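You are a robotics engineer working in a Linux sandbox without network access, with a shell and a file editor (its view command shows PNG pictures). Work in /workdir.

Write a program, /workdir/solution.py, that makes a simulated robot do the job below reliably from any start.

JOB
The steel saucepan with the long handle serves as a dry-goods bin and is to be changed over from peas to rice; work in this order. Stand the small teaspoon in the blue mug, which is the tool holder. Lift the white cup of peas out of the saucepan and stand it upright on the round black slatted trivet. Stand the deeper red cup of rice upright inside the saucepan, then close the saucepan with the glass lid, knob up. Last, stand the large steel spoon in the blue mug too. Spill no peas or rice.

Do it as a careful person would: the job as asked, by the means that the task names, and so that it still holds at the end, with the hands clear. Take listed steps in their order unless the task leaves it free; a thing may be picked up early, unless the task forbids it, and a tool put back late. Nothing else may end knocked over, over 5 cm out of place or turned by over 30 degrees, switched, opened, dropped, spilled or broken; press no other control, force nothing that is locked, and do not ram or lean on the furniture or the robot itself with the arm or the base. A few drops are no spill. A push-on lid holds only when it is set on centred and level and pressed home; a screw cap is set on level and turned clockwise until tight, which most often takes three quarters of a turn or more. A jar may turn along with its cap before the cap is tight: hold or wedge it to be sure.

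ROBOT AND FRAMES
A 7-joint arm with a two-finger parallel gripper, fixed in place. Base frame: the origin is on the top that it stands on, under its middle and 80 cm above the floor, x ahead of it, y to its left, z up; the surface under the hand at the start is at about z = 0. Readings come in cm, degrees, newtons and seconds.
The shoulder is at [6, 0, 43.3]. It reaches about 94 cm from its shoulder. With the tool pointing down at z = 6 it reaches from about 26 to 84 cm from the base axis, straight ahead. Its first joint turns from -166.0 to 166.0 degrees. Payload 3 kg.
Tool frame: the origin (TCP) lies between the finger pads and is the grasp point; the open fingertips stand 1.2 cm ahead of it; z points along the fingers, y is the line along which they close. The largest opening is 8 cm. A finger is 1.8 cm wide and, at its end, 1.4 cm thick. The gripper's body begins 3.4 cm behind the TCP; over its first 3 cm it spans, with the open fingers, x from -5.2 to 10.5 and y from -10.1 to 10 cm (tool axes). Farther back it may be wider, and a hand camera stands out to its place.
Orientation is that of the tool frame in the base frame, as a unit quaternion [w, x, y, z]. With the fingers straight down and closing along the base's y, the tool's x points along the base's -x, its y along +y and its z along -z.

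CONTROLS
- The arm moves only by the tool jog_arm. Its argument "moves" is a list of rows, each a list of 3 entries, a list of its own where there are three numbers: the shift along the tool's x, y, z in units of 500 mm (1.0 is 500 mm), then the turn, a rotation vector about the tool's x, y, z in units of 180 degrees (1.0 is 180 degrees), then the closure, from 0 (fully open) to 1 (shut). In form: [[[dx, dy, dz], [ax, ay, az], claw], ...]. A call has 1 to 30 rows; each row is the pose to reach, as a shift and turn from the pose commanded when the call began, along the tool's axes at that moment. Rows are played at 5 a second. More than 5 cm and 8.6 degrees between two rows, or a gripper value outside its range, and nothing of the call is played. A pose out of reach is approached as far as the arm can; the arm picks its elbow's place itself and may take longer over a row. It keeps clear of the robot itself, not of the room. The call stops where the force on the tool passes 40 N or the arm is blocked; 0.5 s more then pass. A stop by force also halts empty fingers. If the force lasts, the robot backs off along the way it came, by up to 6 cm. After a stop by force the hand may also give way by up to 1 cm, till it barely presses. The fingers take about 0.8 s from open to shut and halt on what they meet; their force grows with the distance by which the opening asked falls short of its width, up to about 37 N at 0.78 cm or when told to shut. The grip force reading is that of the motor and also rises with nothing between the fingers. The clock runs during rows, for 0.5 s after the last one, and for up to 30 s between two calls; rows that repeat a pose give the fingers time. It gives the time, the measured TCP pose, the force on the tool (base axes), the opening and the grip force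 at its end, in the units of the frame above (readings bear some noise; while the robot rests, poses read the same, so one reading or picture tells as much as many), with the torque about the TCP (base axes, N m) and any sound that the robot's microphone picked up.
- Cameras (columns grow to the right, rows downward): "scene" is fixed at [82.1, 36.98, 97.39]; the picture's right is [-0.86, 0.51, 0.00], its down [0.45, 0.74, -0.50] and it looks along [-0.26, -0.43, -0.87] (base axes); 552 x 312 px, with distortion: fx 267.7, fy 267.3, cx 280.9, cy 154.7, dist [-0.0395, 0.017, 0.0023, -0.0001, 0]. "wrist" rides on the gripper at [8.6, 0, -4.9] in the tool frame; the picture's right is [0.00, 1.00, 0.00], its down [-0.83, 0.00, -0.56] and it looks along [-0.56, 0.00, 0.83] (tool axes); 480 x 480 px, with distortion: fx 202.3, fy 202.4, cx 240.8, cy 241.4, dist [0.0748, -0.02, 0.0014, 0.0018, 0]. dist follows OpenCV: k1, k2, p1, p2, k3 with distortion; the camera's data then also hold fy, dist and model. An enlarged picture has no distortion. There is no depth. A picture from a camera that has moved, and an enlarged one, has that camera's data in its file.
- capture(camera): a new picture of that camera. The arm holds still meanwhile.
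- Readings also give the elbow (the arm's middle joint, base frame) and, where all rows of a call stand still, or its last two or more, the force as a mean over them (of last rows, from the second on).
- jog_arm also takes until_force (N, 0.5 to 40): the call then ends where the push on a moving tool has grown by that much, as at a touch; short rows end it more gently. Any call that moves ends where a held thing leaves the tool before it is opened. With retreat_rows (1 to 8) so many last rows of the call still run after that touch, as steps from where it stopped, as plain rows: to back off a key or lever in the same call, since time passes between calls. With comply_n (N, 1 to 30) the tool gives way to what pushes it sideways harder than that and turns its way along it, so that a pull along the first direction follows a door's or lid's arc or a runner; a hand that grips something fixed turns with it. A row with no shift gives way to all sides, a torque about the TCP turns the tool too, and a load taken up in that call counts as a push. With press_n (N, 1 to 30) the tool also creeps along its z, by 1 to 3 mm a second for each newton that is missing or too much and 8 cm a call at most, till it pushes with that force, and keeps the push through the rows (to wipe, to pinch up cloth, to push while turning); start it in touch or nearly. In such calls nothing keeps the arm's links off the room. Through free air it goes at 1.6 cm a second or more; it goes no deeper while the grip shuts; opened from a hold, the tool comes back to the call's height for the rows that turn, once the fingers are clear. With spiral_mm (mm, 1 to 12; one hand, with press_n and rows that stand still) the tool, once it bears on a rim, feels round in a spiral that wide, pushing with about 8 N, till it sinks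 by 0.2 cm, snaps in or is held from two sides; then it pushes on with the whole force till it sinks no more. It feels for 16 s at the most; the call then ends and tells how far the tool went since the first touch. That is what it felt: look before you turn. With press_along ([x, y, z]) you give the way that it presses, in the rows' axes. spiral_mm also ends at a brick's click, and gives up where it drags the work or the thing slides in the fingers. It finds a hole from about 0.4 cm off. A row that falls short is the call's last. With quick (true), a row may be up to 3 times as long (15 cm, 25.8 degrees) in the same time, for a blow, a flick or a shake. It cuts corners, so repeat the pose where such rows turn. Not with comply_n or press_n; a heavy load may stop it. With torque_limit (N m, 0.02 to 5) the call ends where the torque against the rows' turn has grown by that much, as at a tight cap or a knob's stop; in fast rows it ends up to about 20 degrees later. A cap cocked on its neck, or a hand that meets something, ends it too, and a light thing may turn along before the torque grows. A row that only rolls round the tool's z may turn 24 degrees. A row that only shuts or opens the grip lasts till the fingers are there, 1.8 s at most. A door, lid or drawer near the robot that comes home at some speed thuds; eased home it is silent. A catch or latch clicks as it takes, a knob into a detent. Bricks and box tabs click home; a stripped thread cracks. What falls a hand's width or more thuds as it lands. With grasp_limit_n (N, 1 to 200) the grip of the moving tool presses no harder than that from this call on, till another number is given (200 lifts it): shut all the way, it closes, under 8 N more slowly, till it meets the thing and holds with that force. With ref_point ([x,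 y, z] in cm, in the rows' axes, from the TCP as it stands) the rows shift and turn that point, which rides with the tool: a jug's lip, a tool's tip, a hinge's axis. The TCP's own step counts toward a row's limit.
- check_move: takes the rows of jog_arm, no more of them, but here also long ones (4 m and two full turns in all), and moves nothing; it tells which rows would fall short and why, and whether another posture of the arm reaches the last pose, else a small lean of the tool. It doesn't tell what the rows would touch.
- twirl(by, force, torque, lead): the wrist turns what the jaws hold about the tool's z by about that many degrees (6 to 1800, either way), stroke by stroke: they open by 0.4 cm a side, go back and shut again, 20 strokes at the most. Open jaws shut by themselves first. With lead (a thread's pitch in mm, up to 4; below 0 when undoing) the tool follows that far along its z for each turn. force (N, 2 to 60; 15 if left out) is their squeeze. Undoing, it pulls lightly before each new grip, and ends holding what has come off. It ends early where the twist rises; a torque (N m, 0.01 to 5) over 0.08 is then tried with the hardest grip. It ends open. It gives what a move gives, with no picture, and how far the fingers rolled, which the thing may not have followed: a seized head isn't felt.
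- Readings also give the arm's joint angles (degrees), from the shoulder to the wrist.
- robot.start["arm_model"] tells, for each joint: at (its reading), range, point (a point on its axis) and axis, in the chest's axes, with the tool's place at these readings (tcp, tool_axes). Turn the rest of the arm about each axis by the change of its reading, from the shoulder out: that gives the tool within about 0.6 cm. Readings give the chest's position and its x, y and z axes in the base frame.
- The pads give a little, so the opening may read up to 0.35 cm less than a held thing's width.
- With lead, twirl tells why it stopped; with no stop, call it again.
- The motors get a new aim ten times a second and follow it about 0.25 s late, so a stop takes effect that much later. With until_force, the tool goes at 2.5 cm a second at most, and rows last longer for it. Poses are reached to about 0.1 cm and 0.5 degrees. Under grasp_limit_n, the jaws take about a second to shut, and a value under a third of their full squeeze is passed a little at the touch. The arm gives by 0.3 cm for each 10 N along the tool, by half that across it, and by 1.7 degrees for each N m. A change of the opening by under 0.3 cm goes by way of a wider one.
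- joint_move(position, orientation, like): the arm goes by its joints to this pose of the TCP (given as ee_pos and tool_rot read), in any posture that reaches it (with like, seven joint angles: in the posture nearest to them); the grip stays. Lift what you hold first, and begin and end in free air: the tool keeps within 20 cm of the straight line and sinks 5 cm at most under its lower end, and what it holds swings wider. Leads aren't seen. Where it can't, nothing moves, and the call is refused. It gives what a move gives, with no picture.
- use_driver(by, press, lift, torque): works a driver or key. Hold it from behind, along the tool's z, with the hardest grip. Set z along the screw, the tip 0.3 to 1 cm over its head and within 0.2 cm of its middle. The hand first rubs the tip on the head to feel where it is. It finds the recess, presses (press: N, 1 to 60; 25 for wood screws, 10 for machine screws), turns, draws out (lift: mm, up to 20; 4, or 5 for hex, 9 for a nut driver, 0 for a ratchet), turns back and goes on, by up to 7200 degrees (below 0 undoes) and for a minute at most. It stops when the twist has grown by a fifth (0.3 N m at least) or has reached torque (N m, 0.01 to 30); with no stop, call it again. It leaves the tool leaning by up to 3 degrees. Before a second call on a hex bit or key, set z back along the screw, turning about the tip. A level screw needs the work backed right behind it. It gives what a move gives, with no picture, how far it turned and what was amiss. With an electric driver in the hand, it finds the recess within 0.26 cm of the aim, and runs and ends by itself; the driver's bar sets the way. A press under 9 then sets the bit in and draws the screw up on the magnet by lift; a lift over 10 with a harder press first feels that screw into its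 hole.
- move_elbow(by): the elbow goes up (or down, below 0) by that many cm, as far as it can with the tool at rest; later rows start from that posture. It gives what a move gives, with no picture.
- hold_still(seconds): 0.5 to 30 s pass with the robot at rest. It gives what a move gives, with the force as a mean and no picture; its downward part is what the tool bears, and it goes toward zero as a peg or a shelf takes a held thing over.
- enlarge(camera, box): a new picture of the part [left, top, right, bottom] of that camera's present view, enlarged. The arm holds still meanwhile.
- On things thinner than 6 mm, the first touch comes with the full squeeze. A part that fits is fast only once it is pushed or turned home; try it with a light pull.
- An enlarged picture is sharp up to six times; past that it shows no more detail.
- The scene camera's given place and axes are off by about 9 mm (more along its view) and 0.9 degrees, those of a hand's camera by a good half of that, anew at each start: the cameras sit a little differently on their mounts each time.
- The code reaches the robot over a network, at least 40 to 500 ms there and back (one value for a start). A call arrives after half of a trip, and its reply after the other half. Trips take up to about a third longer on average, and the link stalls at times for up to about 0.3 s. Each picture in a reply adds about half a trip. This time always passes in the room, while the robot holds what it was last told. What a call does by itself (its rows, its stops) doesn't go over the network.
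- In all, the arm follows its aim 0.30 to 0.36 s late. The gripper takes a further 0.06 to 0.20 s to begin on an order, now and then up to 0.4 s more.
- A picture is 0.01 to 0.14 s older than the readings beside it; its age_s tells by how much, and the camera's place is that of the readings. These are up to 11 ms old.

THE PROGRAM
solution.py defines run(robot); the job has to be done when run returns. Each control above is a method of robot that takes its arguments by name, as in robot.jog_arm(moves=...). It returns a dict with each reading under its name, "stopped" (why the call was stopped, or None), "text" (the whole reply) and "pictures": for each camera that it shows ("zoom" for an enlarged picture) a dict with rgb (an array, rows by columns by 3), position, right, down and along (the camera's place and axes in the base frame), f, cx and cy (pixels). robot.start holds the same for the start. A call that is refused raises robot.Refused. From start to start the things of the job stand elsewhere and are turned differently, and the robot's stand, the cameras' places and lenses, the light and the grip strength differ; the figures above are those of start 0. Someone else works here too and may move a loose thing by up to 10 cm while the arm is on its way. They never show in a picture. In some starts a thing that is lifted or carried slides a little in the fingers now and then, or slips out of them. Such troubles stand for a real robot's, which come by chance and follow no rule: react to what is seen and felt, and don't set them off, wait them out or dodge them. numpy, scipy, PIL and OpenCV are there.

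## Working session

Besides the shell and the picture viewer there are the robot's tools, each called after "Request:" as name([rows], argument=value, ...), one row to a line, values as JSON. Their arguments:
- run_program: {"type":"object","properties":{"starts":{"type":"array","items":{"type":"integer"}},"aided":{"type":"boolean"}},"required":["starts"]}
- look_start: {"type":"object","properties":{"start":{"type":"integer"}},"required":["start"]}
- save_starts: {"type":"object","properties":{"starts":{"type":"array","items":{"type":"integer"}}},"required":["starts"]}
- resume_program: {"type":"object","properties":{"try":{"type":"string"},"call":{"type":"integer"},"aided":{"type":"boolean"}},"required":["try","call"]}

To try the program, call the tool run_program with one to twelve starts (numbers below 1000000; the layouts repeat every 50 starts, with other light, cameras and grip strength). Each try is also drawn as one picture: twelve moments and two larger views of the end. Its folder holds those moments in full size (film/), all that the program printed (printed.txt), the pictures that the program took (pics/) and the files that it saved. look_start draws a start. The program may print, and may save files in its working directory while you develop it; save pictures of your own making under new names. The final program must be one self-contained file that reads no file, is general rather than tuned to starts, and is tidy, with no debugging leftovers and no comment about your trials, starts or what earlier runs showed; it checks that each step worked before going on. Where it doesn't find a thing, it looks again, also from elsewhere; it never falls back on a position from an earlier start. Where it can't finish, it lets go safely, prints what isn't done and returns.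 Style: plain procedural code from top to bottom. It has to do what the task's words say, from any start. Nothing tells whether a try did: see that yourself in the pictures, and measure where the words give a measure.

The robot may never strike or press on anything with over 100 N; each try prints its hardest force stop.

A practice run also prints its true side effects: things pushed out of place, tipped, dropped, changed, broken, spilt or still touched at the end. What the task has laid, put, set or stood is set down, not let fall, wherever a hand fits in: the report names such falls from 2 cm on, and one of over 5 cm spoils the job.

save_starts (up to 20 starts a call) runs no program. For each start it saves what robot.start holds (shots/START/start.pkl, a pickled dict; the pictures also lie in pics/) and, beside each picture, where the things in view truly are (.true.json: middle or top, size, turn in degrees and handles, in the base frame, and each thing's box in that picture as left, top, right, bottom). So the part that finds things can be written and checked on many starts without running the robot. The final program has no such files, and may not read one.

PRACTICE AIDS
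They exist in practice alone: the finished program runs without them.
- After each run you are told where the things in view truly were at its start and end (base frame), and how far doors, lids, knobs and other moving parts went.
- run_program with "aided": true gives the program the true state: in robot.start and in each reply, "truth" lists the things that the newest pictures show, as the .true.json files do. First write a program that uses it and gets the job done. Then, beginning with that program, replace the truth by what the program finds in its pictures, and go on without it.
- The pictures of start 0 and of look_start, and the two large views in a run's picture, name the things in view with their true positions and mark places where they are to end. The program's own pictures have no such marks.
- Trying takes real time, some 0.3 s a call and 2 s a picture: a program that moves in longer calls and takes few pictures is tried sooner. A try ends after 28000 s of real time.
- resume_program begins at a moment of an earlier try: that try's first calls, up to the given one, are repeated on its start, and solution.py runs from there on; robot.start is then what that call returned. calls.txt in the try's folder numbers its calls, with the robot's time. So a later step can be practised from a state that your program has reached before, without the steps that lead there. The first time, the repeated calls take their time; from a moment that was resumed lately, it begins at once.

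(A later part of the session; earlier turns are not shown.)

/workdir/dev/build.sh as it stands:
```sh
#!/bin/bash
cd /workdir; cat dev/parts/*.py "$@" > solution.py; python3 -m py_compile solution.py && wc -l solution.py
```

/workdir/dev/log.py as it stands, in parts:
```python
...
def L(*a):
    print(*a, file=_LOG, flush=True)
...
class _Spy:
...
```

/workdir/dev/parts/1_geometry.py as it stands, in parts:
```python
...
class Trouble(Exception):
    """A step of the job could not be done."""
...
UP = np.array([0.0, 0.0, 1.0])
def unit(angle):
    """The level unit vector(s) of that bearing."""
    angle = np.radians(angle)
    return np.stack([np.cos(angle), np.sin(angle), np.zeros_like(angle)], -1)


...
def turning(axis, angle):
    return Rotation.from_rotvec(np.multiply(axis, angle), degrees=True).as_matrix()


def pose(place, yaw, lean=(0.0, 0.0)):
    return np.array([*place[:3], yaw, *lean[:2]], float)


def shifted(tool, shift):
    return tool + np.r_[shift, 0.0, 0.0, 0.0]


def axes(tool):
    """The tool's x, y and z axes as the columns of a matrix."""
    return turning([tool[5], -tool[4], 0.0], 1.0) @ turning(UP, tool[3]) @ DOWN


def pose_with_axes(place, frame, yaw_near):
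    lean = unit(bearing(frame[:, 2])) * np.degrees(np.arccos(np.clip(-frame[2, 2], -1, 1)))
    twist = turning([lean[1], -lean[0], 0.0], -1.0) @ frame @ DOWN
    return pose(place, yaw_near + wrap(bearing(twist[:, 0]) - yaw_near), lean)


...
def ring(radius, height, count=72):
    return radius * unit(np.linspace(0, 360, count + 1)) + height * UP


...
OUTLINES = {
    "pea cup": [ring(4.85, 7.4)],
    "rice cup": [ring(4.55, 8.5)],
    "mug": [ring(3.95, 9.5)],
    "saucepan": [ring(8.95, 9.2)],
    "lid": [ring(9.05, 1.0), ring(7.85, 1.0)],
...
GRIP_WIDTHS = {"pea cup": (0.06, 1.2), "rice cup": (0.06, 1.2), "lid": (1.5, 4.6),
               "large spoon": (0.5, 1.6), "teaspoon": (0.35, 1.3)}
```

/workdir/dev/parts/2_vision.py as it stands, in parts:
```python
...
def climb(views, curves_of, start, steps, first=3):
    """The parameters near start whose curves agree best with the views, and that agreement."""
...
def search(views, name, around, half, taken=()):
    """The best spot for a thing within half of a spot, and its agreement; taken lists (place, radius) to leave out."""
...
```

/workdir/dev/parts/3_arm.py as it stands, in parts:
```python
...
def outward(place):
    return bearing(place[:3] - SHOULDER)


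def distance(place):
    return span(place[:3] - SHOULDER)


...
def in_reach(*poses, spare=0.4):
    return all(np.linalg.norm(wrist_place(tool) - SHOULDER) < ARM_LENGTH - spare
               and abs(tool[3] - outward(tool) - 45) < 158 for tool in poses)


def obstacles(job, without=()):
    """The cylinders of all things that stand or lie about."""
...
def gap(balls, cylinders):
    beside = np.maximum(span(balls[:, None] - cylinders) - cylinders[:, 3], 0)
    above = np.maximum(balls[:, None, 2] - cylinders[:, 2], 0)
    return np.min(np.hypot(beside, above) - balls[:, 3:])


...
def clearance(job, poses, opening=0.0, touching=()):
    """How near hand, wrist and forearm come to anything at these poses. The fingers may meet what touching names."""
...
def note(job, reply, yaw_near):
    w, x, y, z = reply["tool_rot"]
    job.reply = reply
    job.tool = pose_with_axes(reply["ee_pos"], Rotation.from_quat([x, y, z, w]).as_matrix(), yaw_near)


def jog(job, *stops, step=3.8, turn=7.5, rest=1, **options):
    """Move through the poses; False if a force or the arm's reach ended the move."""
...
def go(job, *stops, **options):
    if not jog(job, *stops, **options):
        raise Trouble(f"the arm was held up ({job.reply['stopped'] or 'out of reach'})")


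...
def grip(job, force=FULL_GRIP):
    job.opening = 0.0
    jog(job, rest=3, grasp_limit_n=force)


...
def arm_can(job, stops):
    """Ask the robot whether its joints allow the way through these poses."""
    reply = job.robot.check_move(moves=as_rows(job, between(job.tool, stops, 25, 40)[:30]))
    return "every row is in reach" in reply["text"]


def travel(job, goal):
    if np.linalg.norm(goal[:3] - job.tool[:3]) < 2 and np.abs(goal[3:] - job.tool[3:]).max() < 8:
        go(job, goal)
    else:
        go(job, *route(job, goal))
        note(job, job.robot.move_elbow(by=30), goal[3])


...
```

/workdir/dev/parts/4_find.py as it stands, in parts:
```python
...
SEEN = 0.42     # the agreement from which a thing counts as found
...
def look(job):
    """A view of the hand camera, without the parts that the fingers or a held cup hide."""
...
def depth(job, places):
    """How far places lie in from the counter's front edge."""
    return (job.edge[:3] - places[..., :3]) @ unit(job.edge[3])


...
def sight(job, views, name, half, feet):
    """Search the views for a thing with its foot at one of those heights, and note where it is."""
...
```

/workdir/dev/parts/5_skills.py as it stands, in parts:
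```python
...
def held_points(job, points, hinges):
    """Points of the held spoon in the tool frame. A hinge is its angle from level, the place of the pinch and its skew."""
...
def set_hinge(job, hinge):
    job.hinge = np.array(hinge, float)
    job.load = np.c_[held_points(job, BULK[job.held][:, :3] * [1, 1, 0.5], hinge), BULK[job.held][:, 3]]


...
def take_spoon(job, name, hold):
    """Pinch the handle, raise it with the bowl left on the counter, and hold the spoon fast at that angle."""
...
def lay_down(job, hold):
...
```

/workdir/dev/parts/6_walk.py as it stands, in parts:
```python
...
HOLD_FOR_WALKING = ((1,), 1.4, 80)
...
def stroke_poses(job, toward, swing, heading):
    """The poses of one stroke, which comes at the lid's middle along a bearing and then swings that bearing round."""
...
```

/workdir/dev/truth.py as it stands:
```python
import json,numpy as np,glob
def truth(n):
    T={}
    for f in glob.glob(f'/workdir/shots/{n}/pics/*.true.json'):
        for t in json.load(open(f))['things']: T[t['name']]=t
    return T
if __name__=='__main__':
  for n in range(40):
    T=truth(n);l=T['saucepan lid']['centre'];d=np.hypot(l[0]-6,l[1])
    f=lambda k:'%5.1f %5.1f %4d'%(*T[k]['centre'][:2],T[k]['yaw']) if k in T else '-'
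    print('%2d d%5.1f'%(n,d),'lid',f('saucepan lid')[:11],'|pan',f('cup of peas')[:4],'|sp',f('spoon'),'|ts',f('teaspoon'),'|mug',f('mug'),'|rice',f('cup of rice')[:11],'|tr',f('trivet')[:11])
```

```bash
cd /workdir && cat dev/parts/6_walk.py dev/parts/7_run.py; cat dev/log.py dev/t_walk.py dev/q.sh dev/w.sh dev/v.sh
```

```text
# ---------------------------------------------------------------- a lid beyond the hand's reach
#
# The large spoon walks it closer: the bowl slips under the rim, raises it, and swings the lid about its far edge.

HOLD_FOR_WALKING = ((1,), 1.4, 80)
SKIRT = 8.05    # the radius of the ring on which the lid stands
BOWL = np.vstack([ring(part, 0, 36) * [3.15, 1.95, 0] + [6.3, 0, 4.3 - np.sqrt(4.3 ** 2 - (3.15 * part) ** 2)]
                  for part in np.linspace(0, 1, 9)])


def bowl_pose(job, edge, toward, heading, pitch, roll):
    """The pose in which the spoon's bowl rests on the counter, with its foremost point towards a bearing at the edge."""
    hinge = np.r_[pitch + 45, job.hinge[1:]]
    frame = turning(UP, heading) @ turning([0, 1, 0], pitch) @ turning([1, 0, 0], roll) @ turning([0, 1, 0], -hinge[0])
    frame = frame * [1, -1, -1]
    bowl = held_points(job, BOWL, hinge) @ frame.T
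    front = bowl[np.argmax(bowl @ unit(toward))]
    return pose_with_axes(np.r_[edge[:2] - front[:2], -bowl[:, 2].min()], frame, heading + 180)


def resting_pose(job, centre):
    """The pose in which the bowl waits in front of the lid, a little to the side of the counter's edge."""
    heading = outward(centre) - 15
    return bowl_pose(job, centre[:3] - 13 * unit(heading), heading, heading, 38, 0)


def stroke_poses(job, toward, swing, heading):
    """The poses of one stroke, which comes at the lid's middle along a bearing and then swings that bearing round."""
    centre, slanting = job.spots["lid"][:3], toward - heading
    pitch, roll = 36 - abs(slanting) / 5, -np.sign(slanting) * np.interp(abs(slanting), (0, 30, 60), (0, 22, 36))
    level = -slanting / 8
    far_edge = centre + SKIRT * unit(toward)
    poses = [bowl_pose(job, centre - 11 * unit(toward), toward, heading, pitch + 2, roll)]
    for part in np.linspace(0, 1, 5):
        edge = centre - (8.3 - 0.2 * part) * unit(toward)
        poses.append(bowl_pose(job, edge, toward, heading, pitch + part * (11 - pitch), roll + part * (level - roll)))
    for turned, length in [(toward + swing * part, 16.15) for part in np.linspace(0.2, 1, 5)] + [(toward + swing, 19)]:
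        poses.append(bowl_pose(job, far_edge - length * unit(turned), turned, heading, 11, -(turned - heading) / 8))
    return poses


def remoteness(job, centre):
    """A cost for the lid's place: far away, or off the free lane along the counter's front."""
    crowding = max(0, 3 - gap(np.array([[*centre[:3], 9]]), obstacles(job, ["lid"])))
    return distance(centre) + 0.04 * (depth(job, centre) - 10) ** 2 + 2 * crowding


def plan_stroke(job):
    """The poses of the most useful stroke that the arm can make, ending with the bowl before the lid's new place."""
    centre, ahead = job.spots["lid"][:3], outward(job.spots["lid"])
    strokes = []
    for toward, swing in product(ahead + np.arange(-90, 91, 10), (-40, -30, -20, 20, 30, 40)):
        after = centre + SKIRT * (unit(toward) - unit(toward + swing))
        contacts = centre + SKIRT * unit(toward) - 18 * unit(toward + np.array([0, swing]))
        if depth(job, contacts).min() > 1 and depth(job, contacts).max() < 25 and 5 < depth(job, after) < 18:
            for heading in ahead + np.arange(-40, 41, 10):
                slanting = max(abs(toward - heading), abs(toward + swing - heading))
                cost = remoteness(job, after) + max(0, slanting - 30) / 50 + abs(heading - ahead) / 200
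                if slanting <= MOST_SLANTING and remoteness(job, after) < remoteness(job, centre) - 0.3:
                    strokes.append((cost, toward, swing, heading, after))
    for _, toward, swing, heading, after in sorted(strokes, key=lambda stroke: stroke[0]):
        poses = stroke_poses(job, toward, swing, heading)
        if in_reach(*poses, spare=0.2) and clearance(job, poses) > 0.5 and arm_can(job, poses[:2] + poses[5::3]):
            job.stroke = (round(toward - ahead), swing, round(heading - ahead), after.round(1))
            return poses + [resting_pose(job, after)]
    return None


MOST_SLANTING = 61


def measure_resting_spoon(job, view):
    """See where the fingers have the handle, while the bowl rests on the counter."""
    edge, frame, angles = OUTLINES[job.held][0][27:-27], axes(job.tool), np.arange(60, 100, 0.25)

    def hinges(trials):
        pinches = np.linspace(-1, 4, 11)
        lows = [(held_points(job, BOWL, np.c_[angles, 0 * angles + pinch, 0 * angles]) @ frame[2]).min(1) for pinch in pinches]
        resting = angles[abs(np.array(lows) + job.tool[2]).argmin(1)]
        return np.c_[np.interp(trials[:, 0], pinches, resting), trials]

    best, score = climb([view], lambda trials: [job.tool[:3] + held_points(job, edge, hinges(trials)) @ frame.T],
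                        job.hinge[1:], (0.15, 0.5), 7)
    if score > SEEN:
        set_hinge(job, hinges(best[None])[0])
    return score > SEEN


def walk_lid(job):
    if job.held and (job.side < 0 or job.hinge[1] > 2.5):
        lay_down(job, HOLD_FOR_WALKING)
    if not job.held:
        take_spoon(job, "large spoon", HOLD_FOR_WALKING)
    rest = resting_pose(job, job.spots["lid"])
    above = shifted(rest, 4 * UP)
    travel(job, above)
    sight(job, [look(job)], "lid", 12, (0,))
    rest = resting_pose(job, job.spots["lid"])
    go(job, shifted(rest, 4 * UP), rest, step=1)
    for _ in range(30):
        grip(job, 1)
        go(job, rest, step=0.8, turn=4, rest=2)
        grip(job)
        view = look(job)
        measure_resting_spoon(job, view)
        if not sight(job, [view], "lid", 12, (0,)):
            raise Trouble("the lid is not in sight of the spoon")
        if distance(job.spots["lid"]) < 91:
            return
        poses = plan_stroke(job)
        if poses is None:
            raise Trouble("the lid is beyond the reach of the spoon")
        *poses, rest = poses
        go(job, shifted(job.tool, 2.5 * UP), shifted(poses[0], 2.5 * UP), step=2, turn=6)
        go(job, *poses, step=0.6, turn=4)


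# ---------------------------------------------------------------- the job

TRIES = 10


def close_saucepan(job):
    if job.held != "lid":
        fetch_lid(job)
        take(job, "lid", line_up(job, "lid", plan_knob_grasp), 7.0)
    set_down(job, "saucepan", LID_SEAT, 5, 7.0)
    locate(job, "lid")
    if not stands_on(job, "lid", "saucepan", LID_SEAT, 0.7):
        raise Trouble("the lid does not sit squarely on the saucepan")


def fetch_lid(job):
    """Bring the lid to where the hand reaches its knob."""
    for _ in range(6):
        if distance(job.spots["lid"]) > 90 and not plan_lid_drag(job):
            walk_lid(job)
        if job.held:
            lay_down(job, HOLDS_FOR_MUG[job.held])
        if plan_knob_grasp(job):
            return
        drag(job, "lid", 10, plan_lid_drag)


def back_off(job):
    if job.tool[2] < 30:
        jog(job, shifted(job.tool, 6 * UP), step=1.5)
    if not job.held:
        job.opening = 8.0
        jog(job, shifted(job.tool, (6 if job.tool[2] < 20 else 0) * UP), grasp_limit_n=FULL_GRIP)


def carry_out(job, step, *details):
    for job.attempt in range(TRIES):
        try:
            if job.attempt:
                back_off(job)
            if job.spots:
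                straighten_arm(job)
            return step(job, *details)
        except Trouble as trouble:
            if job.attempt == TRIES - 1:
                raise
            print(f"Trying again: {trouble}.")


def run(robot):
    job = SimpleNamespace(robot=robot, mount=np.zeros(6), spots={}, in_mug=[], held=None, load=None, opening=8.0)
    joints = robot.start["joint angles"]
    note(job, robot.start, joints[0] + joints[2] - joints[6])
    steps = [("looking over the counter", survey),
             ("teaspoon into the mug", stand_spoon, "teaspoon"),
             ("pea cup onto the trivet", move_cup, "pea cup", "trivet", TRIVET_TOP, 5),
             ("rice cup into the saucepan", move_cup, "rice cup", "saucepan", PAN_FLOOR, 11),
             ("lid onto the saucepan", close_saucepan),
             ("large spoon into the mug", stand_spoon, "large spoon")]
    try:
        while steps:
            carry_out(job, *steps[0][1:])
            steps.pop(0)
    except (Trouble, robot.Refused) as trouble:
        print(f"Stopped: {trouble}. Not done: {', '.join(step[0] for step in steps)}.")


# ======== development wrapper (not part of the final program)
import sys as _sys, time as _time, json as _json
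_LOG = open("log.txt", "w"); _T = {}; _N = [0]
def L(*a):
    print(*a, file=_LOG, flush=True)
def _r(v, n=1): return np.round(np.asarray(v, float), n).tolist()
class _Spy:
    def __init__(s, robot): s._r = robot; s.start = robot.start; s.Refused = robot.Refused
    def __getattr__(s, name):
        f = getattr(s._r, name)
        def call(**k):
            r = f(**k); _N[0] += 1
            fr = _sys._getframe(1); chain = []
            while fr and len(chain) < 5: chain.append(fr.f_code.co_name); fr = fr.f_back
            chain = [c for c in chain if c not in ('jog', 'go', 'carry_out', '_run', 'run', 'w')]
            if name == 'check_move':
                if "every row is in reach" not in r['text']: L(_N[0], 'check', chain[2:3], r['text'][:170].replace('\n', ' '))
                return r
            ch = []
            for t in r.get('truth', []):
                if t['name'] in ('teaspoon', 'spoon', 'mug', 'cup of peas', 'cup of rice', 'saucepan', 'saucepan lid', 'trivet'):
                    v = (t['centre'], t['yaw'], t['tilt'])
                    o = _T.get(t['name'])
                    if o is None or np.abs(np.subtract(o[0], v[0])).max() > .15 or abs(o[2] - v[2]) > 1: ch.append(f"{t['name']}{v}".replace(' ', '')); _T[t['name']] = v
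            if name == 'jog_arm':
                L(_N[0], '<'.join(chain[:2]), {a: b for a, b in k.items() if a not in ('moves', 'press_along')} or '', _r(r['ee_pos'], 2), 'F', _r(r['contact_force']), 'w', r['grip_width'], ('f%.1f' % r['finger_force'] if 0.4 < r['finger_force'] < 30 else ''), ('J%s' % np.round(r['joint angles']).astype(int).tolist() if 'travel' in chain[:1] and abs(r['joint angles'][2]) > 45 else ''), r['stopped'] or '', 'OOR' if 'out of reach' in r['text'] else '', [l for l in r['text'].split('\n') if 'sound' in l or 'heard' in l] or '', *ch)
            else: L(_N[0], name, *ch)
            return r
        return call
def TRUE(name): return _T.get(name)
def _wrap(name, show):
    f = globals()[name]
    def w(*a, **k):
        t = _time.time(); r = f(*a, **k); L('   *', name, show(a, r), '%.1fs' % (_time.time() - t)); return r
    globals()[name] = w
_wrap('search', lambda a, r: (a[1], _r(r[0], 2), round(float(r[1]), 2)))
_wrap('read_survey', lambda a, r: (r, _r(a[0].mount, 2), _r(a[0].edge)))
_wrap('climb', lambda a, r: 0) if 0 else 0
_wrap('measure_hinge', lambda a, r: (bool(r), _r(a[0].hinge, 2)))
_wrap('measure_resting_spoon', lambda a, r: (bool(r), _r(a[0].hinge, 2)))
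_wrap('plan_stroke', lambda a, r: r and a[0].stroke)
for _n in [n for n in list(globals()) if n.startswith('plan_') and n != 'plan_stroke']:
    _wrap(_n, lambda a, r: r and [_r(p) for p in r[1:]] if isinstance(r, list) else r)
_run = run
def run(robot):
    _run(_Spy(robot))

def run(robot):
    robot = _Spy(robot)
    job = SimpleNamespace(robot=robot, mount=np.zeros(6), spots={}, in_mug=[], held=None, load=None, opening=8.0)
    joints = robot.start["joint angles"]
    note(job, robot.start, joints[0] + joints[2] - joints[6])
    survey(job)
    job.in_mug = ["teaspoon"]
    try: walk_lid(job)
    except Trouble as t: print(t)
#!/bin/bash
# compact view of a log: q.sh RUN [from-regex] [lines] [width]
/workdir/dev/v.sh "$1" "${2:-read_survey}" 2000 ${4:-170} | grep -v -E 'plan_.*\[\[|check \[|move_elbow$|^[0-9]* (travel|withdraw|back_off|pinch_lightly)[^(JO]*$' | sed -E 's/ F \[[^]]*\]//; s/<[a-z_]*//; s/ [0-9.]*s$//; s/stopped in row [0-9]*: //; s/; the commanded pose is now the measured one//' | head -${3:-70}
#!/bin/bash
# strokes of a run
for r in "$@"; do echo "== $r"; /workdir/dev/v.sh $r read_survey 5000 330 | grep -E "measure_resting|plan_stroke|search \('lid|walk_lid.*(stopped|OOR|TOUCH)" | python3 -c "
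import sys,re
out=''
for l in sys.stdin:
    l=l.strip()
    if 'measure_rest' in l: print(out); out=re.sub(r'.*spoon \((\w)\w*,(.*)\).*',r'\1\2',l)
    elif 'search' in l: out+=re.sub(r'.*lid.,\[([-\d.]*),([-\d.]*),.*\],([\d.]*)\).*',r' lid \1,\2 (\3)',l)
    elif 'plan_stroke' in l: out+=' -> '+re.sub(r'.*stroke ','',l).replace('array','').replace(',0. ]','').replace(' ','')
    else: out+='\n   !'+re.sub(r'F \[.*?\]|; the commanded.*?one','',l)[:200]
print(out)"; done
#!/bin/bash
# view a log: v.sh RUN [from-regex] [lines]
f=$(ls -d /workdir/runs/$1*|head -1)/log.txt
sed -e 's/stopped in row \([0-9]*\): the force on the tool changed by as much as was asked; the commanded pose now lies on the row.s line, as far along as the tool got/TOUCH r\1/' -e "s/'grasp_limit_n': /g/; s/'until_force': /u/; s/'press_n': /p/; s/, /,/g; s/  */ /g" $f | grep -v '^[0-9]* capture$' | sed -n "/${2:-read_survey}/,\$p" | head -${3:-70} | cut -c1-${4:-200}
```

```bash
cd /workdir && dev/w.sh 040; dev/v.sh 040 measure_resting 200 230 | grep -v "check \[" | tail -60
```

```text
== 040
 lid 113.97,3.29 (0.71)
T[81.36,0.93,-0.5] lid 113.95,3.31 (0.74) -> (-50,30,0,([111.7,-0.2,0.]))3.0s
F[81.36,0.93,-0.5] lid 111.72,-0.61 (0.74) -> (40,-40,-20,([109.9,4.6,0.]))3.1s
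T[82.82,0.91,0.25] lid 110.77,1.31 (0.75) -> (-60,30,-20,([107.9,-1.7,0.]))2.6s
T[82.08,0.91,-1.31] lid 107.77,-1.84 (0.73) -> (30,-30,-20,([106.8,2.2,0.]))2.2s
F[82.08,0.91,-1.31] lid 107.85,-1.87 (0.74) -> (30,-30,-20,([106.8,2.2,0.]))2.1s
 * measure_resting_spoon (True,[81.36,0.93,-0.5]) 0.1s
 * search ('lid',[113.95,3.31,0.0,0.0],0.74) 0.1s
 * plan_stroke (-50,30,0,array([111.7, -0.2, 0. ])) 3.0s
55 walk_lid<<module> [90.03,12.2,11.18] F [0.2,-0.2,-0.2] w 1.17 spoon([97.8,12.9,6.0],6.0,48)
56 walk_lid<<module> [89.68,9.3,3.73] F [0.4,-0.2,0.3] w 1.17 saucepanlid([113.8,3.0,3.1],137.0,1) spoon([98.6,9.7,2.1],2.0,12)
57 walk_lid<<module> [83.12,2.69,3.75] F [-0.1,-0.8,0.5] w 1.17 saucepanlid([111.8,-0.7,2.9],165.0,0) spoon([92.1,3.0,2.4],2.0,8)
58 walk_lid<<module> [82.61,2.96,3.8] F [-0.1,-0.1,-0.3] w 1.17 spoon([91.6,3.4,2.6],3.0,8)
59 grip<walk_lid {g1} [82.61,2.95,3.79] F [0.5,-0.2,-0.7] w 1.24 f4.5 spoon([91.6,3.4,2.1],3.0,11)
60 walk_lid<<module> [83.82,7.18,10.92] F [0.1,0.2,-0.5] w 1.24 f4.5 spoon([91.3,5.2,5.5],-15.0,37)
61 grip<walk_lid {g200} [83.83,7.17,10.93] F [-0.3,0.1,-0.4] w 1.15 
 * measure_resting_spoon (False,[81.36,0.93,-0.5]) 0.1s
 * search ('lid',[111.72,-0.61,0.0,0.0],0.74) 0.1s
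 * plan_stroke (40,-40,-20,array([109.9, 4.6, 0. ])) 3.1s
64 walk_lid<<module> [87.2,-3.44,10.61] F [0.4,0.3,-0.6] w 1.15 spoon([94.3,-6.9,5.5],-28.0,49)
65 walk_lid<<module> [88.74,-1.58,4.48] F [-1.6,-1.0,0.4] w 1.14 saucepanlid([112.0,-0.8,3.1],167.0,1) spoon([97.1,-4.9,2.4],-21.0,13)
66 walk_lid<<module> [84.31,7.61,3.63] F [-0.5,-1.2,-0.1] w 1.14 saucepanlid([110.9,1.3,2.9],150.0,0) spoon([92.7,4.4,2.1],-21.0,12)
67 walk_lid<<module> [81.31,10.43,3.92] F [0.3,0.1,-1.0] w 1.14 spoon([89.7,7.1,2.3],-21.0,12)
68 grip<walk_lid {g1} [81.37,10.48,3.95] F [-0.3,-0.1,-0.4] w 1.22 f4.1 
69 walk_lid<<module> [81.62,10.63,10.95] F [-0.3,-0.4,0.1] w 1.23 f3.7 spoon([89.1,8.8,5.6],-13.0,37)
70 grip<walk_lid {g200} [81.62,10.64,10.94] F [0.4,0.6,0.3] w 1.16 
 * measure_resting_spoon (True,[82.82,0.91,0.25]) 0.1s
 * search ('lid',[110.77,1.31,0.0,0.0],0.75) 0.1s
 * plan_stroke (-60,30,-20,array([107.9, -1.7, 0. ])) 2.6s
73 walk_lid<<module> [89.73,17.2,11.58] F [-0.2,-1.0,-1.2] w 1.16 spoon([97.1,14.9,6.2],-15.0,49)
74 walk_lid<<module> [89.89,15.57,4.21] F [-1.2,1.2,-0.2] w 1.16 spoon([98.4,12.7,2.3],-19.0,16)
75 walk_lid<<module> [82.32,9.33,3.95] F [-0.4,0.1,0.2] w 1.16 saucepanlid([107.9,-1.9,2.9],-179.0,0) spoon([90.9,6.4,2.2],-19.0,12)
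76 walk_lid<<module> [80.91,10.16,3.94] F [0.2,1.3,-1.4] w 1.16 spoon([89.5,7.3,2.3],-18.0,11)
77 grip<walk_lid {g1} [80.91,10.16,3.92] F [0.3,-0.3,-0.2] w 1.22 f4.4 
78 walk_lid<<module> [80.11,6.37,10.77] F [-0.3,0.6,0.7] w 1.22 f3.7 spoon([87.6,4.2,5.5],-15.0,37)
79 grip<walk_lid {g200} [80.11,6.37,10.77] F [0.1,0.5,-0.6] w 1.18 
 * measure_resting_spoon (True,[82.08,0.91,-1.31]) 0.1s
 * search ('lid',[107.77,-1.84,0.0,0.0],0.73) 0.1s
 * plan_stroke (30,-30,-20,array([106.8, 2.2, 0. ])) 2.2s
82 walk_lid<<module> [82.08,-2.72,11.31] F [0.0,0.0,-0.1] w 1.18 spoon([89.3,-6.0,6.2],-26.0,45)
83 walk_lid<<module> [83.05,-0.49,3.8] F [-0.5,-0.6,0.4] w 1.15 spoon([91.5,-3.9,2.2],-22.0,12)
84 walk_lid<<module> [79.41,8.39,3.8] F [-0.1,0.2,-1.1] w 1.15 spoon([87.8,4.9,2.2],-22.0,14)
85 walk_lid<<module> [78.07,8.38,3.92] F [0.2,0.3,-0.4] w 1.15 spoon([86.4,4.9,2.3],-22.0,15)
86 grip<walk_lid {g1} [78.08,8.36,3.91] F [0.0,0.0,-0.4] w 1.21 f4.5 
87 walk_lid<<module> [78.72,8.75,10.73] F [-0.5,0.0,-1.2] w 1.2 f2.8 spoon([86.2,6.5,5.5],-15.0,40)
88 grip<walk_lid {g200} [78.72,8.76,10.72] F [-0.2,0.4,0.3] w 1.11 
 * measure_resting_spoon (False,[82.08,0.91,-1.31]) 0.1s
 * search ('lid',[107.85,-1.87,0.0,0.0],0.74) 0.1s
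 * plan_stroke (30,-30,-20,array([106.8, 2.2, 0. ])) 2.1s
91 walk_lid<<module> [82.2,-2.9,11.35] F [0.2,-0.1,-0.9] w 0.16 spoon([88.7,-7.5,6.3],-29.0,62)
```

```bash
cd /workdir && python3 dev/truth.py 2>/dev/null | cut -c1-170 | head -45; cat > /tmp/a.py <<'E'
import glob
exec(''.join(open(f).read() for f in sorted(glob.glob('dev/parts/*.py'))))
job=SimpleNamespace(held='large spoon',side=1,hinge=np.array([82.08,.91,-1.31]),spots={'lid':np.array([107.77,-1.84,0,0])})
a=outward(job.spots['lid'])
np.set_printoptions(precision=2,suppress=True)
for p in stroke_poses(job,a+30,-30,a-20): print(p)
E
python3 /tmp/a.py
```

```text
 0 d 85.2 lid  91.0   5.1 |pan  67. |sp  65.5   7.0  106 |ts  70.4  -6.0   -3 |mug  83.8 -22.1 -116 |rice  49.4 -23.4 |tr  28.8   2.9
 1 d 84.8 lid  90.8   0.3 |pan  57. |sp  59.3   4.5  143 |ts  76.0   4.2  -95 |mug  75.0 -22.8  -90 |rice  40.6 -30.6 |tr  28.5   0.3
 2 d113.1 lid 119.1  -0.5 |pan  77. |sp  80.0  -6.5    2 |ts  85.3   1.9    6 |mug  92.5 -19.9  -86 |rice  60.0 -20.8 |tr  45.6   5.2
 3 d 90.3 lid  96.3   1.9 |pan  62. |sp  61.3   2.1  -75 |ts  74.0   3.0  180 |mug  80.0 -22.8  -90 |rice  44.2 -11.2 |tr  25.9   2.2
 4 d100.3 lid 106.3   2.9 |pan  67. |sp  57.8   5.1   73 |ts  70.7   9.7  -37 |mug  85.0 -22.8  -90 |rice  51.0 -13.0 |tr  33.6   0.1
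 5 d109.3 lid 115.3   2.8 |pan  67. |sp  69.7  -0.1  180 |ts  84.1   4.9   88 |mug  85.0 -22.8  -90 |rice  49.4 -26.3 |tr  33.8  -7.7
 6 d 92.1 lid  98.1   0.8 |pan  57. |sp  66.1  -5.4   -5 |ts  60.9   8.6   43 |mug  75.7 -19.5  -87 |rice  41.6 -18.1 |tr  26.7   0.7
 7 d 96.5 lid 102.5   0.3 |pan  62. |sp  64.7  -0.1  180 |ts  70.3   9.3 -149 |mug  77.5 -21.0 -103 |rice  45.2 -20.5 |tr  27.1   7.4
 8 d 87.5 lid  93.5   0.9 |pan  57. |sp  51.5  -1.4  -21 |ts  73.3  -1.5   92 |mug  73.2 -19.3  -73 |rice  41.3 -26.4 |tr  29.6   1.5
 9 d 83.3 lid  89.3   1.6 |pan  57. |sp  55.2   2.9   78 |ts  69.3   5.9   62 |mug  75.0 -22.8  -90 |rice  39.3 -18.4 |tr  40.0   3.0
10 d 93.2 lid  99.1   5.1 |pan  52. |sp  60.1  -4.8   11 |ts  81.6  -0.4 -116 |mug  68.0 -22.0   93 |rice  34.4 -20.6 |tr  26.8   1.4
11 d 81.6 lid  87.5   4.6 |pan  47. |sp  49.7   0.0 -180 |ts  65.8  -1.1  -92 |mug  65.0 -22.8  -90 |rice  31.0 -13.0 |tr  30.0   3.0
12 d105.5 lid  74.2  80.5 |pan  60. |sp  57.5  50.4   43 |ts  53.7  58.0 -135 |mug  76.2  44.0  -45 |rice  50.1  19.8 |tr  15.7  22.9
13 d 90.6 lid  96.5   4.0 |pan  57. |sp  56.9   3.4  -50 |ts  79.3   5.7   79 |mug  75.0 -22.8  -90 |rice  41.7 -33.6 |tr  26.2   2.5
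14 d108.1 lid 114.0   3.3 |pan  77. |sp  69.3   4.2 -125 |ts  82.1   0.0  -79 |mug  92.3 -25.1  -92 |rice  59.5 -21.8 |tr  40.1   2.4
15 d 79.5 lid  85.4   3.1 |pan  47. |sp  56.6   9.0   -7 |ts  54.9   0.2   -4 |mug  64.0 -19.5   83 |rice  29.4 -23.8 |tr  26.8   6.0
16 d 88.4 lid  94.4   1.0 |pan  62. |sp  70.6  -3.6  -12 |ts  65.9   4.9  -11 |mug  80.0 -22.8  -90 |rice  46.5 -16.4 |tr  41.6   3.0
17 d 79.2 lid  85.2   1.5 |pan  47. |sp  49.7  -0.1  180 |ts  56.6  11.9    9 |mug  63.4 -18.3  -93 |rice  30.5 -24.8 |tr  25.7   5.3
18 d 98.9 lid 104.8   4.8 |pan  67. |sp  70.4  -2.6  -21 |ts  78.6   8.7 -167 |mug  85.0 -22.8  -90 |rice  51.0 -13.0 |tr  29.4   4.8
19 d102.9 lid 108.8   4.0 |pan  67. |sp  65.2   4.8  105 |ts  79.7  -3.5  -10 |mug  85.2 -21.4   94 |rice  51.2 -19.7 |tr  31.4   2.0
20 d 84.4 lid  90.4  -0.7 |pan  57. |sp  55.0   4.9   42 |ts  73.5  -0.8   86 |mug  75.0 -22.8  -90 |rice  41.2 -26.8 |tr  31.6   5.9
21 d 87.9 lid  93.8   3.6 |pan  57. |sp  64.3   9.8  176 |ts  69.0   3.0  180 |mug  72.3 -16.6   98 |rice  40.4 -16.1 |tr  34.9   3.7
22 d101.6 lid 107.6   1.8 |pan  62. |sp  82.4  -4.4  163 |ts  65.3   9.7 -142 |mug  80.0 -22.8  -90 |rice  46.0 -26.0 |tr  24.9   5.4
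23 d 87.5 lid  93.5   1.6 |pan  57. |sp  53.0   4.1   48 |ts  77.5   3.3   91 |mug  73.6 -20.0   80 |rice  41.0 -13.0 |tr  29.4   5.7
24 d 83.3 lid  89.2   3.8 |pan  47. |sp  50.8  -2.5   24 |ts  55.7   7.4  176 |mug  63.6 -22.0   97 |rice  30.1 -31.4 |tr  24.1   5.0
25 d104.3 lid  76.4  76.9 |pan  53. |sp  39.0  42.4  140 |ts  64.8  53.9   61 |mug  67.3  36.1 -134 |rice  38.2  19.8 |tr  21.7  29.2
26 d 85.7 lid  91.7  -1.3 |pan  57. |sp  72.2   2.4   74 |ts  50.7   8.1   10 |mug  71.3 -22.6   91 |rice  39.3 -23.2 |tr  25.9   3.4
27 d110.6 lid 116.6   3.2 |pan  77. |sp  79.7  -0.1  180 |ts  86.8   5.8  171 |mug  93.5 -19.2    3 |rice  62.1 -14.4 |tr  38.7   2.1
28 d110.2 lid 116.2   1.8 |pan  77. |sp  79.7  -0.1  180 |ts  89.0   3.0  180 |mug  91.5 -10.7   85 |rice  61.1 -30.8 |tr  42.8  -7.1
29 d 89.6 lid  95.6   1.2 |pan  57. |sp  56.3   5.1  -98 |ts  75.2   4.6   91 |mug  74.8 -16.1   87 |rice  41.0 -13.0 |tr  32.4   5.1
30 d 86.7 lid  92.7   0.6 |pan  47. |sp  53.3  -4.4  -15 |ts  75.0   4.3  -30 |mug  62.9 -22.8 -180 |rice  29.7 -18.1 |tr  25.4   4.5
31 d107.6 lid 113.5   4.3 |pan  67. |sp  68.1  -3.6    7 |ts  79.0   3.0  180 |mug  85.0 -22.8  -90 |rice  49.4 -16.9 |tr  33.0   1.5
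32 d104.0 lid 109.9   5.2 |pan  57. |sp  53.6   4.6  -89 |ts  82.1   3.3    1 |mug  74.2 -16.2 -109 |rice  40.5 -16.2 |tr  36.0   4.1
33 d107.4 lid 113.4   2.0 |pan  62. |sp  68.1  -5.3    2 |ts  63.2   3.4    7 |mug  79.0 -19.8  -71 |rice  46.0 -13.0 |tr  30.6   3.9
34 d 90.9 lid  96.9   1.9 |pan  62. |sp  60.8   5.8   95 |ts  74.1   5.2   85 |mug  80.0 -22.8  -90 |rice  45.8 -11.5 |tr  26.8   4.9
35 d 91.9 lid  97.9   0.4 |pan  57. |sp  59.7  -0.1  180 |ts  57.3   7.7  157 |mug  74.2 -19.4  -82 |rice  41.2 -20.3 |tr  27.0   4.2
36 d 96.5 lid 102.5   2.8 |pan  67. |sp  55.9   2.3 -119 |ts  75.7   9.8 -158 |mug  85.0 -22.8  -90 |rice  49.9 -24.4 |tr  26.8   1.6
37 d110.8 lid 116.8   0.0 |pan  77. |sp  79.7  -0.1  180 |ts  81.8  10.2  -18 |mug  93.4 -11.4   68 |rice  61.0 -13.0 |tr  50.4   4.9
38 d 87.9 lid  93.8   5.0 |pan  57. |sp  54.5   7.7   25 |ts  73.0   7.2   98 |mug  73.6 -21.5   -3 |rice  39.3 -29.9 |tr  26.4  -5.1
39 d 85.6 lid  91.5   3.0 |pan  62. |sp  52.8   2.9  -72 |ts  70.1  11.6    2 |mug  79.3 -24.1  -84 |rice  44.7 -21.7 |tr  26.5  -0.6
[ 82.12  -2.79   8.74 185.33  40.31 -26.02]
[ 84.24  -1.37   8.21 184.58  40.03 -27.13]
[ 83.81  -1.12   7.1  178.19  39.59 -26.54]
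[ 83.48  -0.9    5.99 172.37  39.51 -25.08]
[ 83.25  -0.71   4.91 167.19  39.87 -22.81]
[ 83.3   -0.91   3.84 162.7   40.7  -19.81]
[ 82.36   0.98   3.83 162.25  40.85 -19.37]
[ 81.78   2.58   3.83 161.8   40.99 -18.93]
[ 81.26   4.59   3.82 161.35  41.15 -18.49]
[ 81.03   6.28   3.82 160.91  41.3  -18.05]
[ 80.96   8.33   3.81 160.46  41.46 -17.61]
[ 78.11   8.38   3.81 160.46  41.46 -17.61]
```

```bash
cd /workdir
python3 - <<'E'
import sys; sys.path.insert(0,'dev'); from ed import *
s=open(W).read()
i=s.index('HOLD_FOR_WALKING =')
head=s[:i]
body='''HOLD_FOR_WALKING = ((1,), 1.5, 80)
SKIRT = 8.05    # the radius of the ring on which the lid stands
RESTING, LIFTING = 35, 8    # how steeply the spoon slopes between strokes, and when its bowl bears the rim
BOWL = np.vstack([ring(part, 0, 36) * [3.15, 1.95, 0] + [6.3, 0, 4.3 - np.sqrt(4.3 ** 2 - (3.15 * part) ** 2)]
                  for part in np.linspace(0, 1, 9)])


def bowl_pose(job, edge, toward, heading, pitch, roll=0.0):
    """The pose in which the spoon's bowl rests on the counter, with its foremost point towards a bearing at the edge."""
    hinge = np.r_[pitch + 45, job.hinge[1:]]
    frame = turning(UP, heading) @ turning([0, 1, 0], pitch) @ turning([1, 0, 0], roll) @ turning([0, 1, 0], -hinge[0])
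    frame = frame * [1, -1, -1]
    bowl = held_points(job, BOWL, hinge) @ frame.T
    front = bowl[np.argmax(bowl @ unit(toward))]
    return pose_with_axes(np.r_[edge[:2] - front[:2], -bowl[:, 2].min()], frame, heading + 180)


def stroke_poses(job, toward, swing, heading):
    """The poses of one stroke, which comes at the lid's middle along a bearing and then swings that bearing round."""
    centre, slanting = job.spots["lid"][:3] + job.overreach * unit(toward), toward - heading
    pitch, roll = 35 - abs(slanting) / 5, -np.sign(slanting) * np.interp(abs(slanting), (0, 30, 60), (0, 20, 34))
    stages = [(12, RESTING, 0), (11, pitch, 0), (10.5, pitch, roll / 2), (10, pitch, roll), (8.3, pitch, roll),
              (8.25, pitch, roll / 2), (8.2, pitch, 0), (8.15, (pitch + LIFTING) / 2, 0), (8.1, LIFTING, 0)]
    poses = [bowl_pose(job, centre - radius * unit(toward), toward, heading, *slopes) for radius, *slopes in stages]
    stages = [(part, 8.1, LIFTING) for part in (0.25, 0.5, 0.75, 1)] + [(1, 11, LIFTING), (1, 11.5, 22), (1, 12, RESTING)]
    for part, radius, pitch in stages:
        turned = toward + swing * part
        poses.append(bowl_pose(job, centre + SKIRT * unit(toward) - (SKIRT + radius) * unit(turned), turned, heading, pitch))
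    return poses


def remoteness(job, centre):
    """A cost for the lid's place: far away, or off the free lane along the counter's front."""
    crowding = max(0, 3 - gap(np.array([[*centre[:3], 9]]), obstacles(job, ["lid"])))
    return distance(centre) + 0.04 * (depth(job, centre) - 10) ** 2 + 2 * crowding


def plan_stroke(job):
    """The poses of the most useful stroke that the arm can make."""
    centre, ahead = job.spots["lid"][:3], outward(job.spots["lid"])
    strokes = []
    for toward, swing in product(ahead + np.arange(-90, 91, 10), (-40, -30, -20, 20, 30, 40)):
        after = centre + SKIRT * (unit(toward) - unit(toward + swing))
        contacts = centre + SKIRT * unit(toward) - 18 * unit(toward + np.array([0, swing]))
        if depth(job, contacts).min() > 1.5 and depth(job, contacts).max() < 25 and 5 < depth(job, after) < 18:
            gain = remoteness(job, centre) - remoteness(job, after)
            for heading in ahead + np.arange(-40, 41, 10):
                slanting = max(abs(toward - heading), abs(toward + swing - heading))
                if slanting < 61:
                    strokes.append((max(0, slanting - 30) / 50 + abs(heading - ahead) / 200 - gain, toward, swing, heading))
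    for _, toward, swing, heading in sorted(strokes):
        poses = stroke_poses(job, toward, swing, heading)
        if in_reach(*poses, spare=0.2) and clearance(job, poses) > 0.5 and arm_can(job, poses[::4]):
            job.stroke = (round(toward - ahead), swing, round(heading - ahead), (centre + SKIRT * (unit(toward) - unit(toward + swing))).round(1))
            return poses
    return None


def measure_resting_spoon(job, view):
    """See where the fingers have the handle, while the bowl rests on the counter."""
    edge, frame, angles = OUTLINES[job.held][0][27:-27], axes(job.tool), np.arange(60, 100, 0.25)

    def hinges(trials):
        pinches = np.linspace(-1, 4, 11)
        lows = [(held_points(job, BOWL, np.c_[angles, 0 * angles + pinch, 0 * angles]) @ frame[2]).min(1) for pinch in pinches]
        resting = angles[abs(np.array(lows) + job.tool[2]).argmin(1)]
        return np.c_[np.interp(trials[:, 0], pinches, resting), trials]

    best, score = climb([view], lambda trials: [job.tool[:3] + held_points(job, edge, hinges(trials)) @ frame.T],
                        job.hinge[1:], (0.15, 0.5), 7)
    if score > SEEN:
        set_hinge(job, hinges(best[None])[0])
    return score > SEEN


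def walk_lid(job):
    if job.held and (job.side < 0 or job.hinge[1] > 2.5):
        lay_down(job, HOLD_FOR_WALKING)
    if not job.held:
        take_spoon(job, "large spoon", HOLD_FOR_WALKING)
    heading = outward(job.spots["lid"]) - 10
    rest = bowl_pose(job, job.spots["lid"][:3] - 14 * unit(heading), heading, heading, RESTING)
    travel(job, shifted(rest, 4 * UP))
    go(job, rest, step=1)
    job.overreach = 0.4
    rise = [rest]
    for _ in range(40):
        grip(job, 1)
        go(job, *rise, step=0.8, rest=2)
        grip(job)
        view = look(job)
        measure_resting_spoon(job, view)
        if not sight(job, [view], "lid", 12, (0,)):
            raise Trouble("the lid is not in sight of the spoon")
        if distance(job.spots["lid"]) < 91:
            return
        poses = plan_stroke(job)
        if poses is None:
            raise Trouble("the lid is beyond the reach of the spoon")
        go(job, shifted(job.tool, 2 * UP), shifted(poses[0], 2 * UP), step=2, turn=6)
        go(job, *poses[:9], step=0.7, turn=5)
        go(job, *poses[9:-2], step=0.7)
        rise = poses[-2:]
'''
open(W,'w').write(head+body)
E
sed -i 's/"large spoon": (0.5, 1.6), "teaspoon": (0.35, 1.3)/"large spoon": (0.06, 1.6), "teaspoon": (0.06, 1.3)/' dev/parts/1_geometry.py
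cat > dev/w.sh <<'E'
#!/bin/bash
# strokes of a run: seen?, hinge, width, lid seen, stroke, then the lid's tilt/push at lift
for r in "$@"; do for d in /workdir/runs/$r*; do echo "== $d"; /workdir/dev/v.sh $(basename $d) read_survey 9000 400 | python3 -c "
import sys,re
out='';w='';tilt='';lid=None;st=None;on=False
for l in sys.stdin:
    l=l.strip()
    m=re.search(r' w ([\d.]+)',l)
    if m: w=m.group(1)
    m=re.search(r'saucepanlid\(\[([-\d.]+),([-\d.]+),([\d.]+)\],[-\d.]+,(\d+)',l)
    if m and 'walk_lid' in l: out+=' t%s,%s/%s'%(m.group(1),m.group(2),m.group(4))
    if 'measure_rest' in l:
        on=True; print(out); m=re.search(r'\((\w)\w*,\[[\d.]+,(.*)\]',l); out='%s %s w%s'%(m.group(1),m.group(2),w)
    elif on and 'search (\'lid' in l: m=re.search(r'lid.,\[([-\d.]*),([-\d.]*),',l); out+=' L%.1f,%.1f'%(float(m.group(1)),float(m.group(2)))
    elif 'plan_stroke' in l: out+=' '+re.sub(r'.*stroke ','',l).replace('array','').replace(',0. ]','').replace(' ','').replace(',([',' >').split(')')[0]
    elif 'walk_lid' in l and re.search('stopped|OOR|TOUCH',l): out+='\n   !'+re.sub(r'; the commanded.*?one','',l)[:200]
print(out)"; done; done
E
dev/build.sh dev/log.py dev/t_walk.py && python3 -c "import solution"
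```

```text
1207 solution.py
```

Request:
run_program(starts=[14,19], aided=true)

```text
start 14: the program ran to its end; ended at 299 s after 121 calls; force stops 0; side effects: none; picture: runs/041_start14/film.png
truly, at the start (base frame, cm): teaspoon middle [82.1, 0.0, 0.7], turned -79.0 degrees; mug middle [92.3, -25.1, 4.8], turned -92.0 degrees; cup of peas middle [77.0, -19.0, 4.3], turned 180.0 degrees; trivet middle [40.1, 2.4, 0.9], turned -8.0 degrees; cup of rice middle [59.5, -21.8, 4.3], turned 30.0 degrees; saucepan middle [77.0, -27.4, 4.9], turned -90.0 degrees; saucepan lid middle [114.0, 3.3, 2.9], turned 135.0 degrees; spoon middle [69.3, 4.2, 0.9], turned -125.0 degrees; skimmer middle [26.3, -38.5, 24.2], turned 149.0 degrees; quail egg middle [32.8, -46.3, 20.3], turned -171.0 degrees; aluminium pot middle [35.0, -41.5, 18.4], turned 180.0 degrees; quail egg middle [32.1, -44.4, 18.3], turned 93.0 degrees; quail egg middle [34.6, -44.6, 19.0], turned -111.0 degrees; quail egg middle [34.4, -41.9, 17.7], turned 29.0 degrees; quail egg middle [37.2, -40.8, 18.1], turned -32.0 degrees; quail egg middle [36.8, -45.9, 20.0], turned 25.0 degrees
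truly, at the end (base frame, cm): teaspoon middle [82.1, 0.0, 0.7], turned -79.0 degrees; mug middle [92.3, -25.1, 4.8], turned -92.0 degrees; cup of peas middle [77.0, -19.0, 4.3], turned 180.0 degrees; trivet middle [40.1, 2.4, 0.9], turned -8.0 degrees; cup of rice middle [59.5, -21.8, 4.3], turned 30.0 degrees; saucepan middle [77.0, -27.4, 4.9], turned -90.0 degrees; saucepan lid middle [115.3, 1.6, 2.9], turned 148.0 degrees; spoon middle [92.4, 6.7, 0.9], turned -4.0 degrees; garlic bulb middle [108.0, -21.0, 4.4], turned -160.0 degrees
truly, parts that move: left burner knob turns from 0 (shut) to 160 (open) degrees: 0 at the start, 0 to 0 on the way, 0 at the end; right pot cupboard door turns from 0 (shut) to 108 (open) degrees: 0 at the start, 0 to 0 on the way, 0 at the end; left pot cupboard door turns from 0 (shut) to 108 (open) degrees: 0 at the start, 0 to 0 on the way, 0 at the end
the large spoon slipped out of the fingers

start 19: the program ran to its end; ended at 418 s after 169 calls; force stops 0; side effects: none; picture: runs/041_start19/film.png
truly, at the start (base frame, cm): teaspoon middle [79.7, -3.5, 0.7], turned -10.0 degrees; mug middle [85.2, -21.4, 4.8], turned 94.0 degrees; cup of peas middle [67.0, -19.0, 4.3], turned 180.0 degrees; trivet middle [31.4, 2.0, 0.9], turned -83.0 degrees; cup of rice middle [51.2, -19.7, 4.3], turned 7.0 degrees; saucepan middle [67.0, -27.3, 4.9], turned -90.0 degrees; saucepan lid middle [108.8, 4.0, 2.9], turned 136.0 degrees; spoon middle [65.2, 4.8, 0.9], turned 105.0 degrees
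truly, at the end (base frame, cm): teaspoon middle [79.0, -3.8, 0.7], turned -1.0 degrees; mug middle [85.2, -21.4, 4.8], turned 94.0 degrees; cup of peas middle [67.0, -19.0, 4.3], turned 180.0 degrees; trivet middle [31.4, 2.0, 0.9], turned -83.0 degrees; cup of rice middle [51.2, -19.7, 4.3], turned 7.0 degrees; saucepan middle [67.0, -27.3, 4.9], turned -90.0 degrees; saucepan lid middle [101.0, -2.4, 2.9], turned -163.0 degrees; spoon middle [81.8, -3.4, 0.9], turned -46.0 degrees; garlic bulb middle [98.0, -21.0, 4.4], turned -160.0 degrees; mortar middle [85.0, -38.0, 4.3], turned 180.0 degrees; wooden board middle [108.0, -25.0, 0.9], turned -178.0 degrees; carrot middle [108.0, -31.0, 3.4], turned -172.0 degrees
truly, parts that move: left burner knob turns from 0 (shut) to 160 (open) degrees: 0 at the start, 0 to 0 on the way, 0 at the end; right pot cupboard door turns from 0 (shut) to 108 (open) degrees: 0 at the start, 0 to 0 on the way, 0 at the end; left pot cupboard door turns from 0 (shut) to 108 (open) degrees: 0 at the start, 0 to 0 on the way, 0 at the end
the large spoon slipped out of the fingers
```

```bash
cd /workdir; dev/w.sh 041
```

```text
== /workdir/runs/041_start14

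T 0.92,-0.5 w1.15 L113.9,3.3 (-40,20,-10 >112.6,0.8,0.] t114.5,3.0/0 t114.6,2.9/2 t113.5,0.8/0
F 0.92,-0.5 w1.16 L113.4,0.8 (40,-30,-20 >111.6,4.6,0.] t114.0,1.0/0
T 0.9,-0.69 w1.16 L114.0,1.0 (40,-30,-20 >112.1,4.8,0.] t114.3,1.1/0 t114.4,1.3/0
T 0.99,-0.12 w1.17 L114.3,1.3 (30,-20,-20 >113.3,3.9,0.] t115.1,1.1/3 t114.7,2.0/0
F 0.99,-0.12 w0.12 L114.5,2.1 (-40,20,-10 >113.2,-0.3,0.] t115.3,1.6/0
F 0.99,-0.12 w0.12 L115.2,1.6 (30,-30,-10 >114.1,5.7,0.]
F 0.99,-0.12 w0.1 L115.2,1.6 (30,-30,-10 >114.1,5.6,0.]
F 0.99,-0.12 w0.08 L115.2,1.6 (30,-30,-10 >114.1,5.6,0.]
   !121 walk_lid<<module> [86.82,6.28,11.88] F [0.5,-1.1,-0.6] w 0.02 stopped in row 4: the held thing left the tool spoon([92.4,6.7,0.9],-4.0,14)
== /workdir/runs/041_start19

F 1.5,0.0 w1.16 L108.6,4.0 (-50,30,-20 >106.4,0.5,0.] t109.5,3.3/0 t109.7,3.0/0
F 1.5,0.0 w1.17 L109.6,3.0 (-60,40,-20 >106.1,-1.3,0.] t110.0,2.5/1 t110.2,2.4/2 t106.7,-2.1/2 t106.7,-2.1/0
F 1.5,0.0 w1.17 L106.6,-2.0 (40,-40,-20 >104.8,3.2,0.] t107.3,-2.0/2 t105.5,3.6/2 t105.4,3.7/0
T 0.96,-1.13 w1.19 L105.3,3.7 (-60,40,-30 >102.,-0.6,0.] t105.8,3.2/1 t105.8,3.1/2 t105.5,2.8/0
F 0.96,-1.13 w1.18 L105.4,2.9 (-70,40,-30 >101.3,-0.7,0.] t105.8,2.5/1 t105.9,2.3/2 t102.9,0.0/0
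F 0.96,-1.13 w1.19 L102.9,0.1 (-80,30,-30 >99.1,-1.7,0.] t103.3,-0.6/2 t99.3,-2.6/0
F 0.96,-1.13 w1.17 L99.2,-2.5 (30,-30,-30 >98.2,1.6,0.] t99.7,-2.5/0
F 0.96,-1.13 w1.17 L99.7,-2.4 (30,-30,-30 >98.8,1.6,0.] t100.2,-2.5/0
F 0.96,-1.13 w1.19 L100.2,-2.4 (30,-30,-30 >99.2,1.7,0.] t100.6,-2.5/0
F 0.96,-1.13 w1.17 L100.6,-2.4 (30,-30,-30 >99.6,1.6,0.] t101.0,-2.4/0
F 0.96,-1.13 w1.11 L100.9,-2.4 (30,-30,-30 >100.,1.7,0.]
F 0.96,-1.13 w0.18 L100.9,-2.4 (30,-30,-30 >99.9,1.7,0.]
F 0.96,-1.13 w0.2 L101.0,-2.4 (30,-30,-30 >100.,1.7,0.]
   !169 walk_lid<<module> [76.55,-0.37,6.94] F [-0.1,-0.4,0.3] w 0.0 f24.7 stopped in row 12: the held thing left the tool spoon([81.8,-3.4,0.9],-46.0,14)
```

```bash
cd /workdir
cat > dev/t_spat.py <<'E'

def run(robot):
    robot = _Spy(robot)
    job = SimpleNamespace(robot=robot, mount=np.zeros(6), spots={}, in_mug=[], held=None, load=None, opening=8.0)
    joints = robot.start["joint angles"]
    note(job, robot.start, joints[0] + joints[2] - joints[6])
    go(job, shifted(job.tool, (52 - job.tool[2]) * UP))
    px = 77
    for b in (-60, -90, -120):
        jog(job, pose(42 * unit(b) + 52 * UP, b))
    for p, yaw, lean in (((px - 102, -22, 45), -90, 0), ((px - 104, -30, 38), -180, 0), ((px - 106, -14, 30), -90, 12)):
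        jog(job, pose(p, yaw, -lean * unit(yaw)))
        r = robot.capture(camera="wrist")
        L(r["text"][:0], [(t["name"], t["centre"], t.get("size"), t["yaw"]) for t in r["truth"]])
E
dev/build.sh dev/log.py dev/t_spat.py
```

```text
1211 solution.py
```

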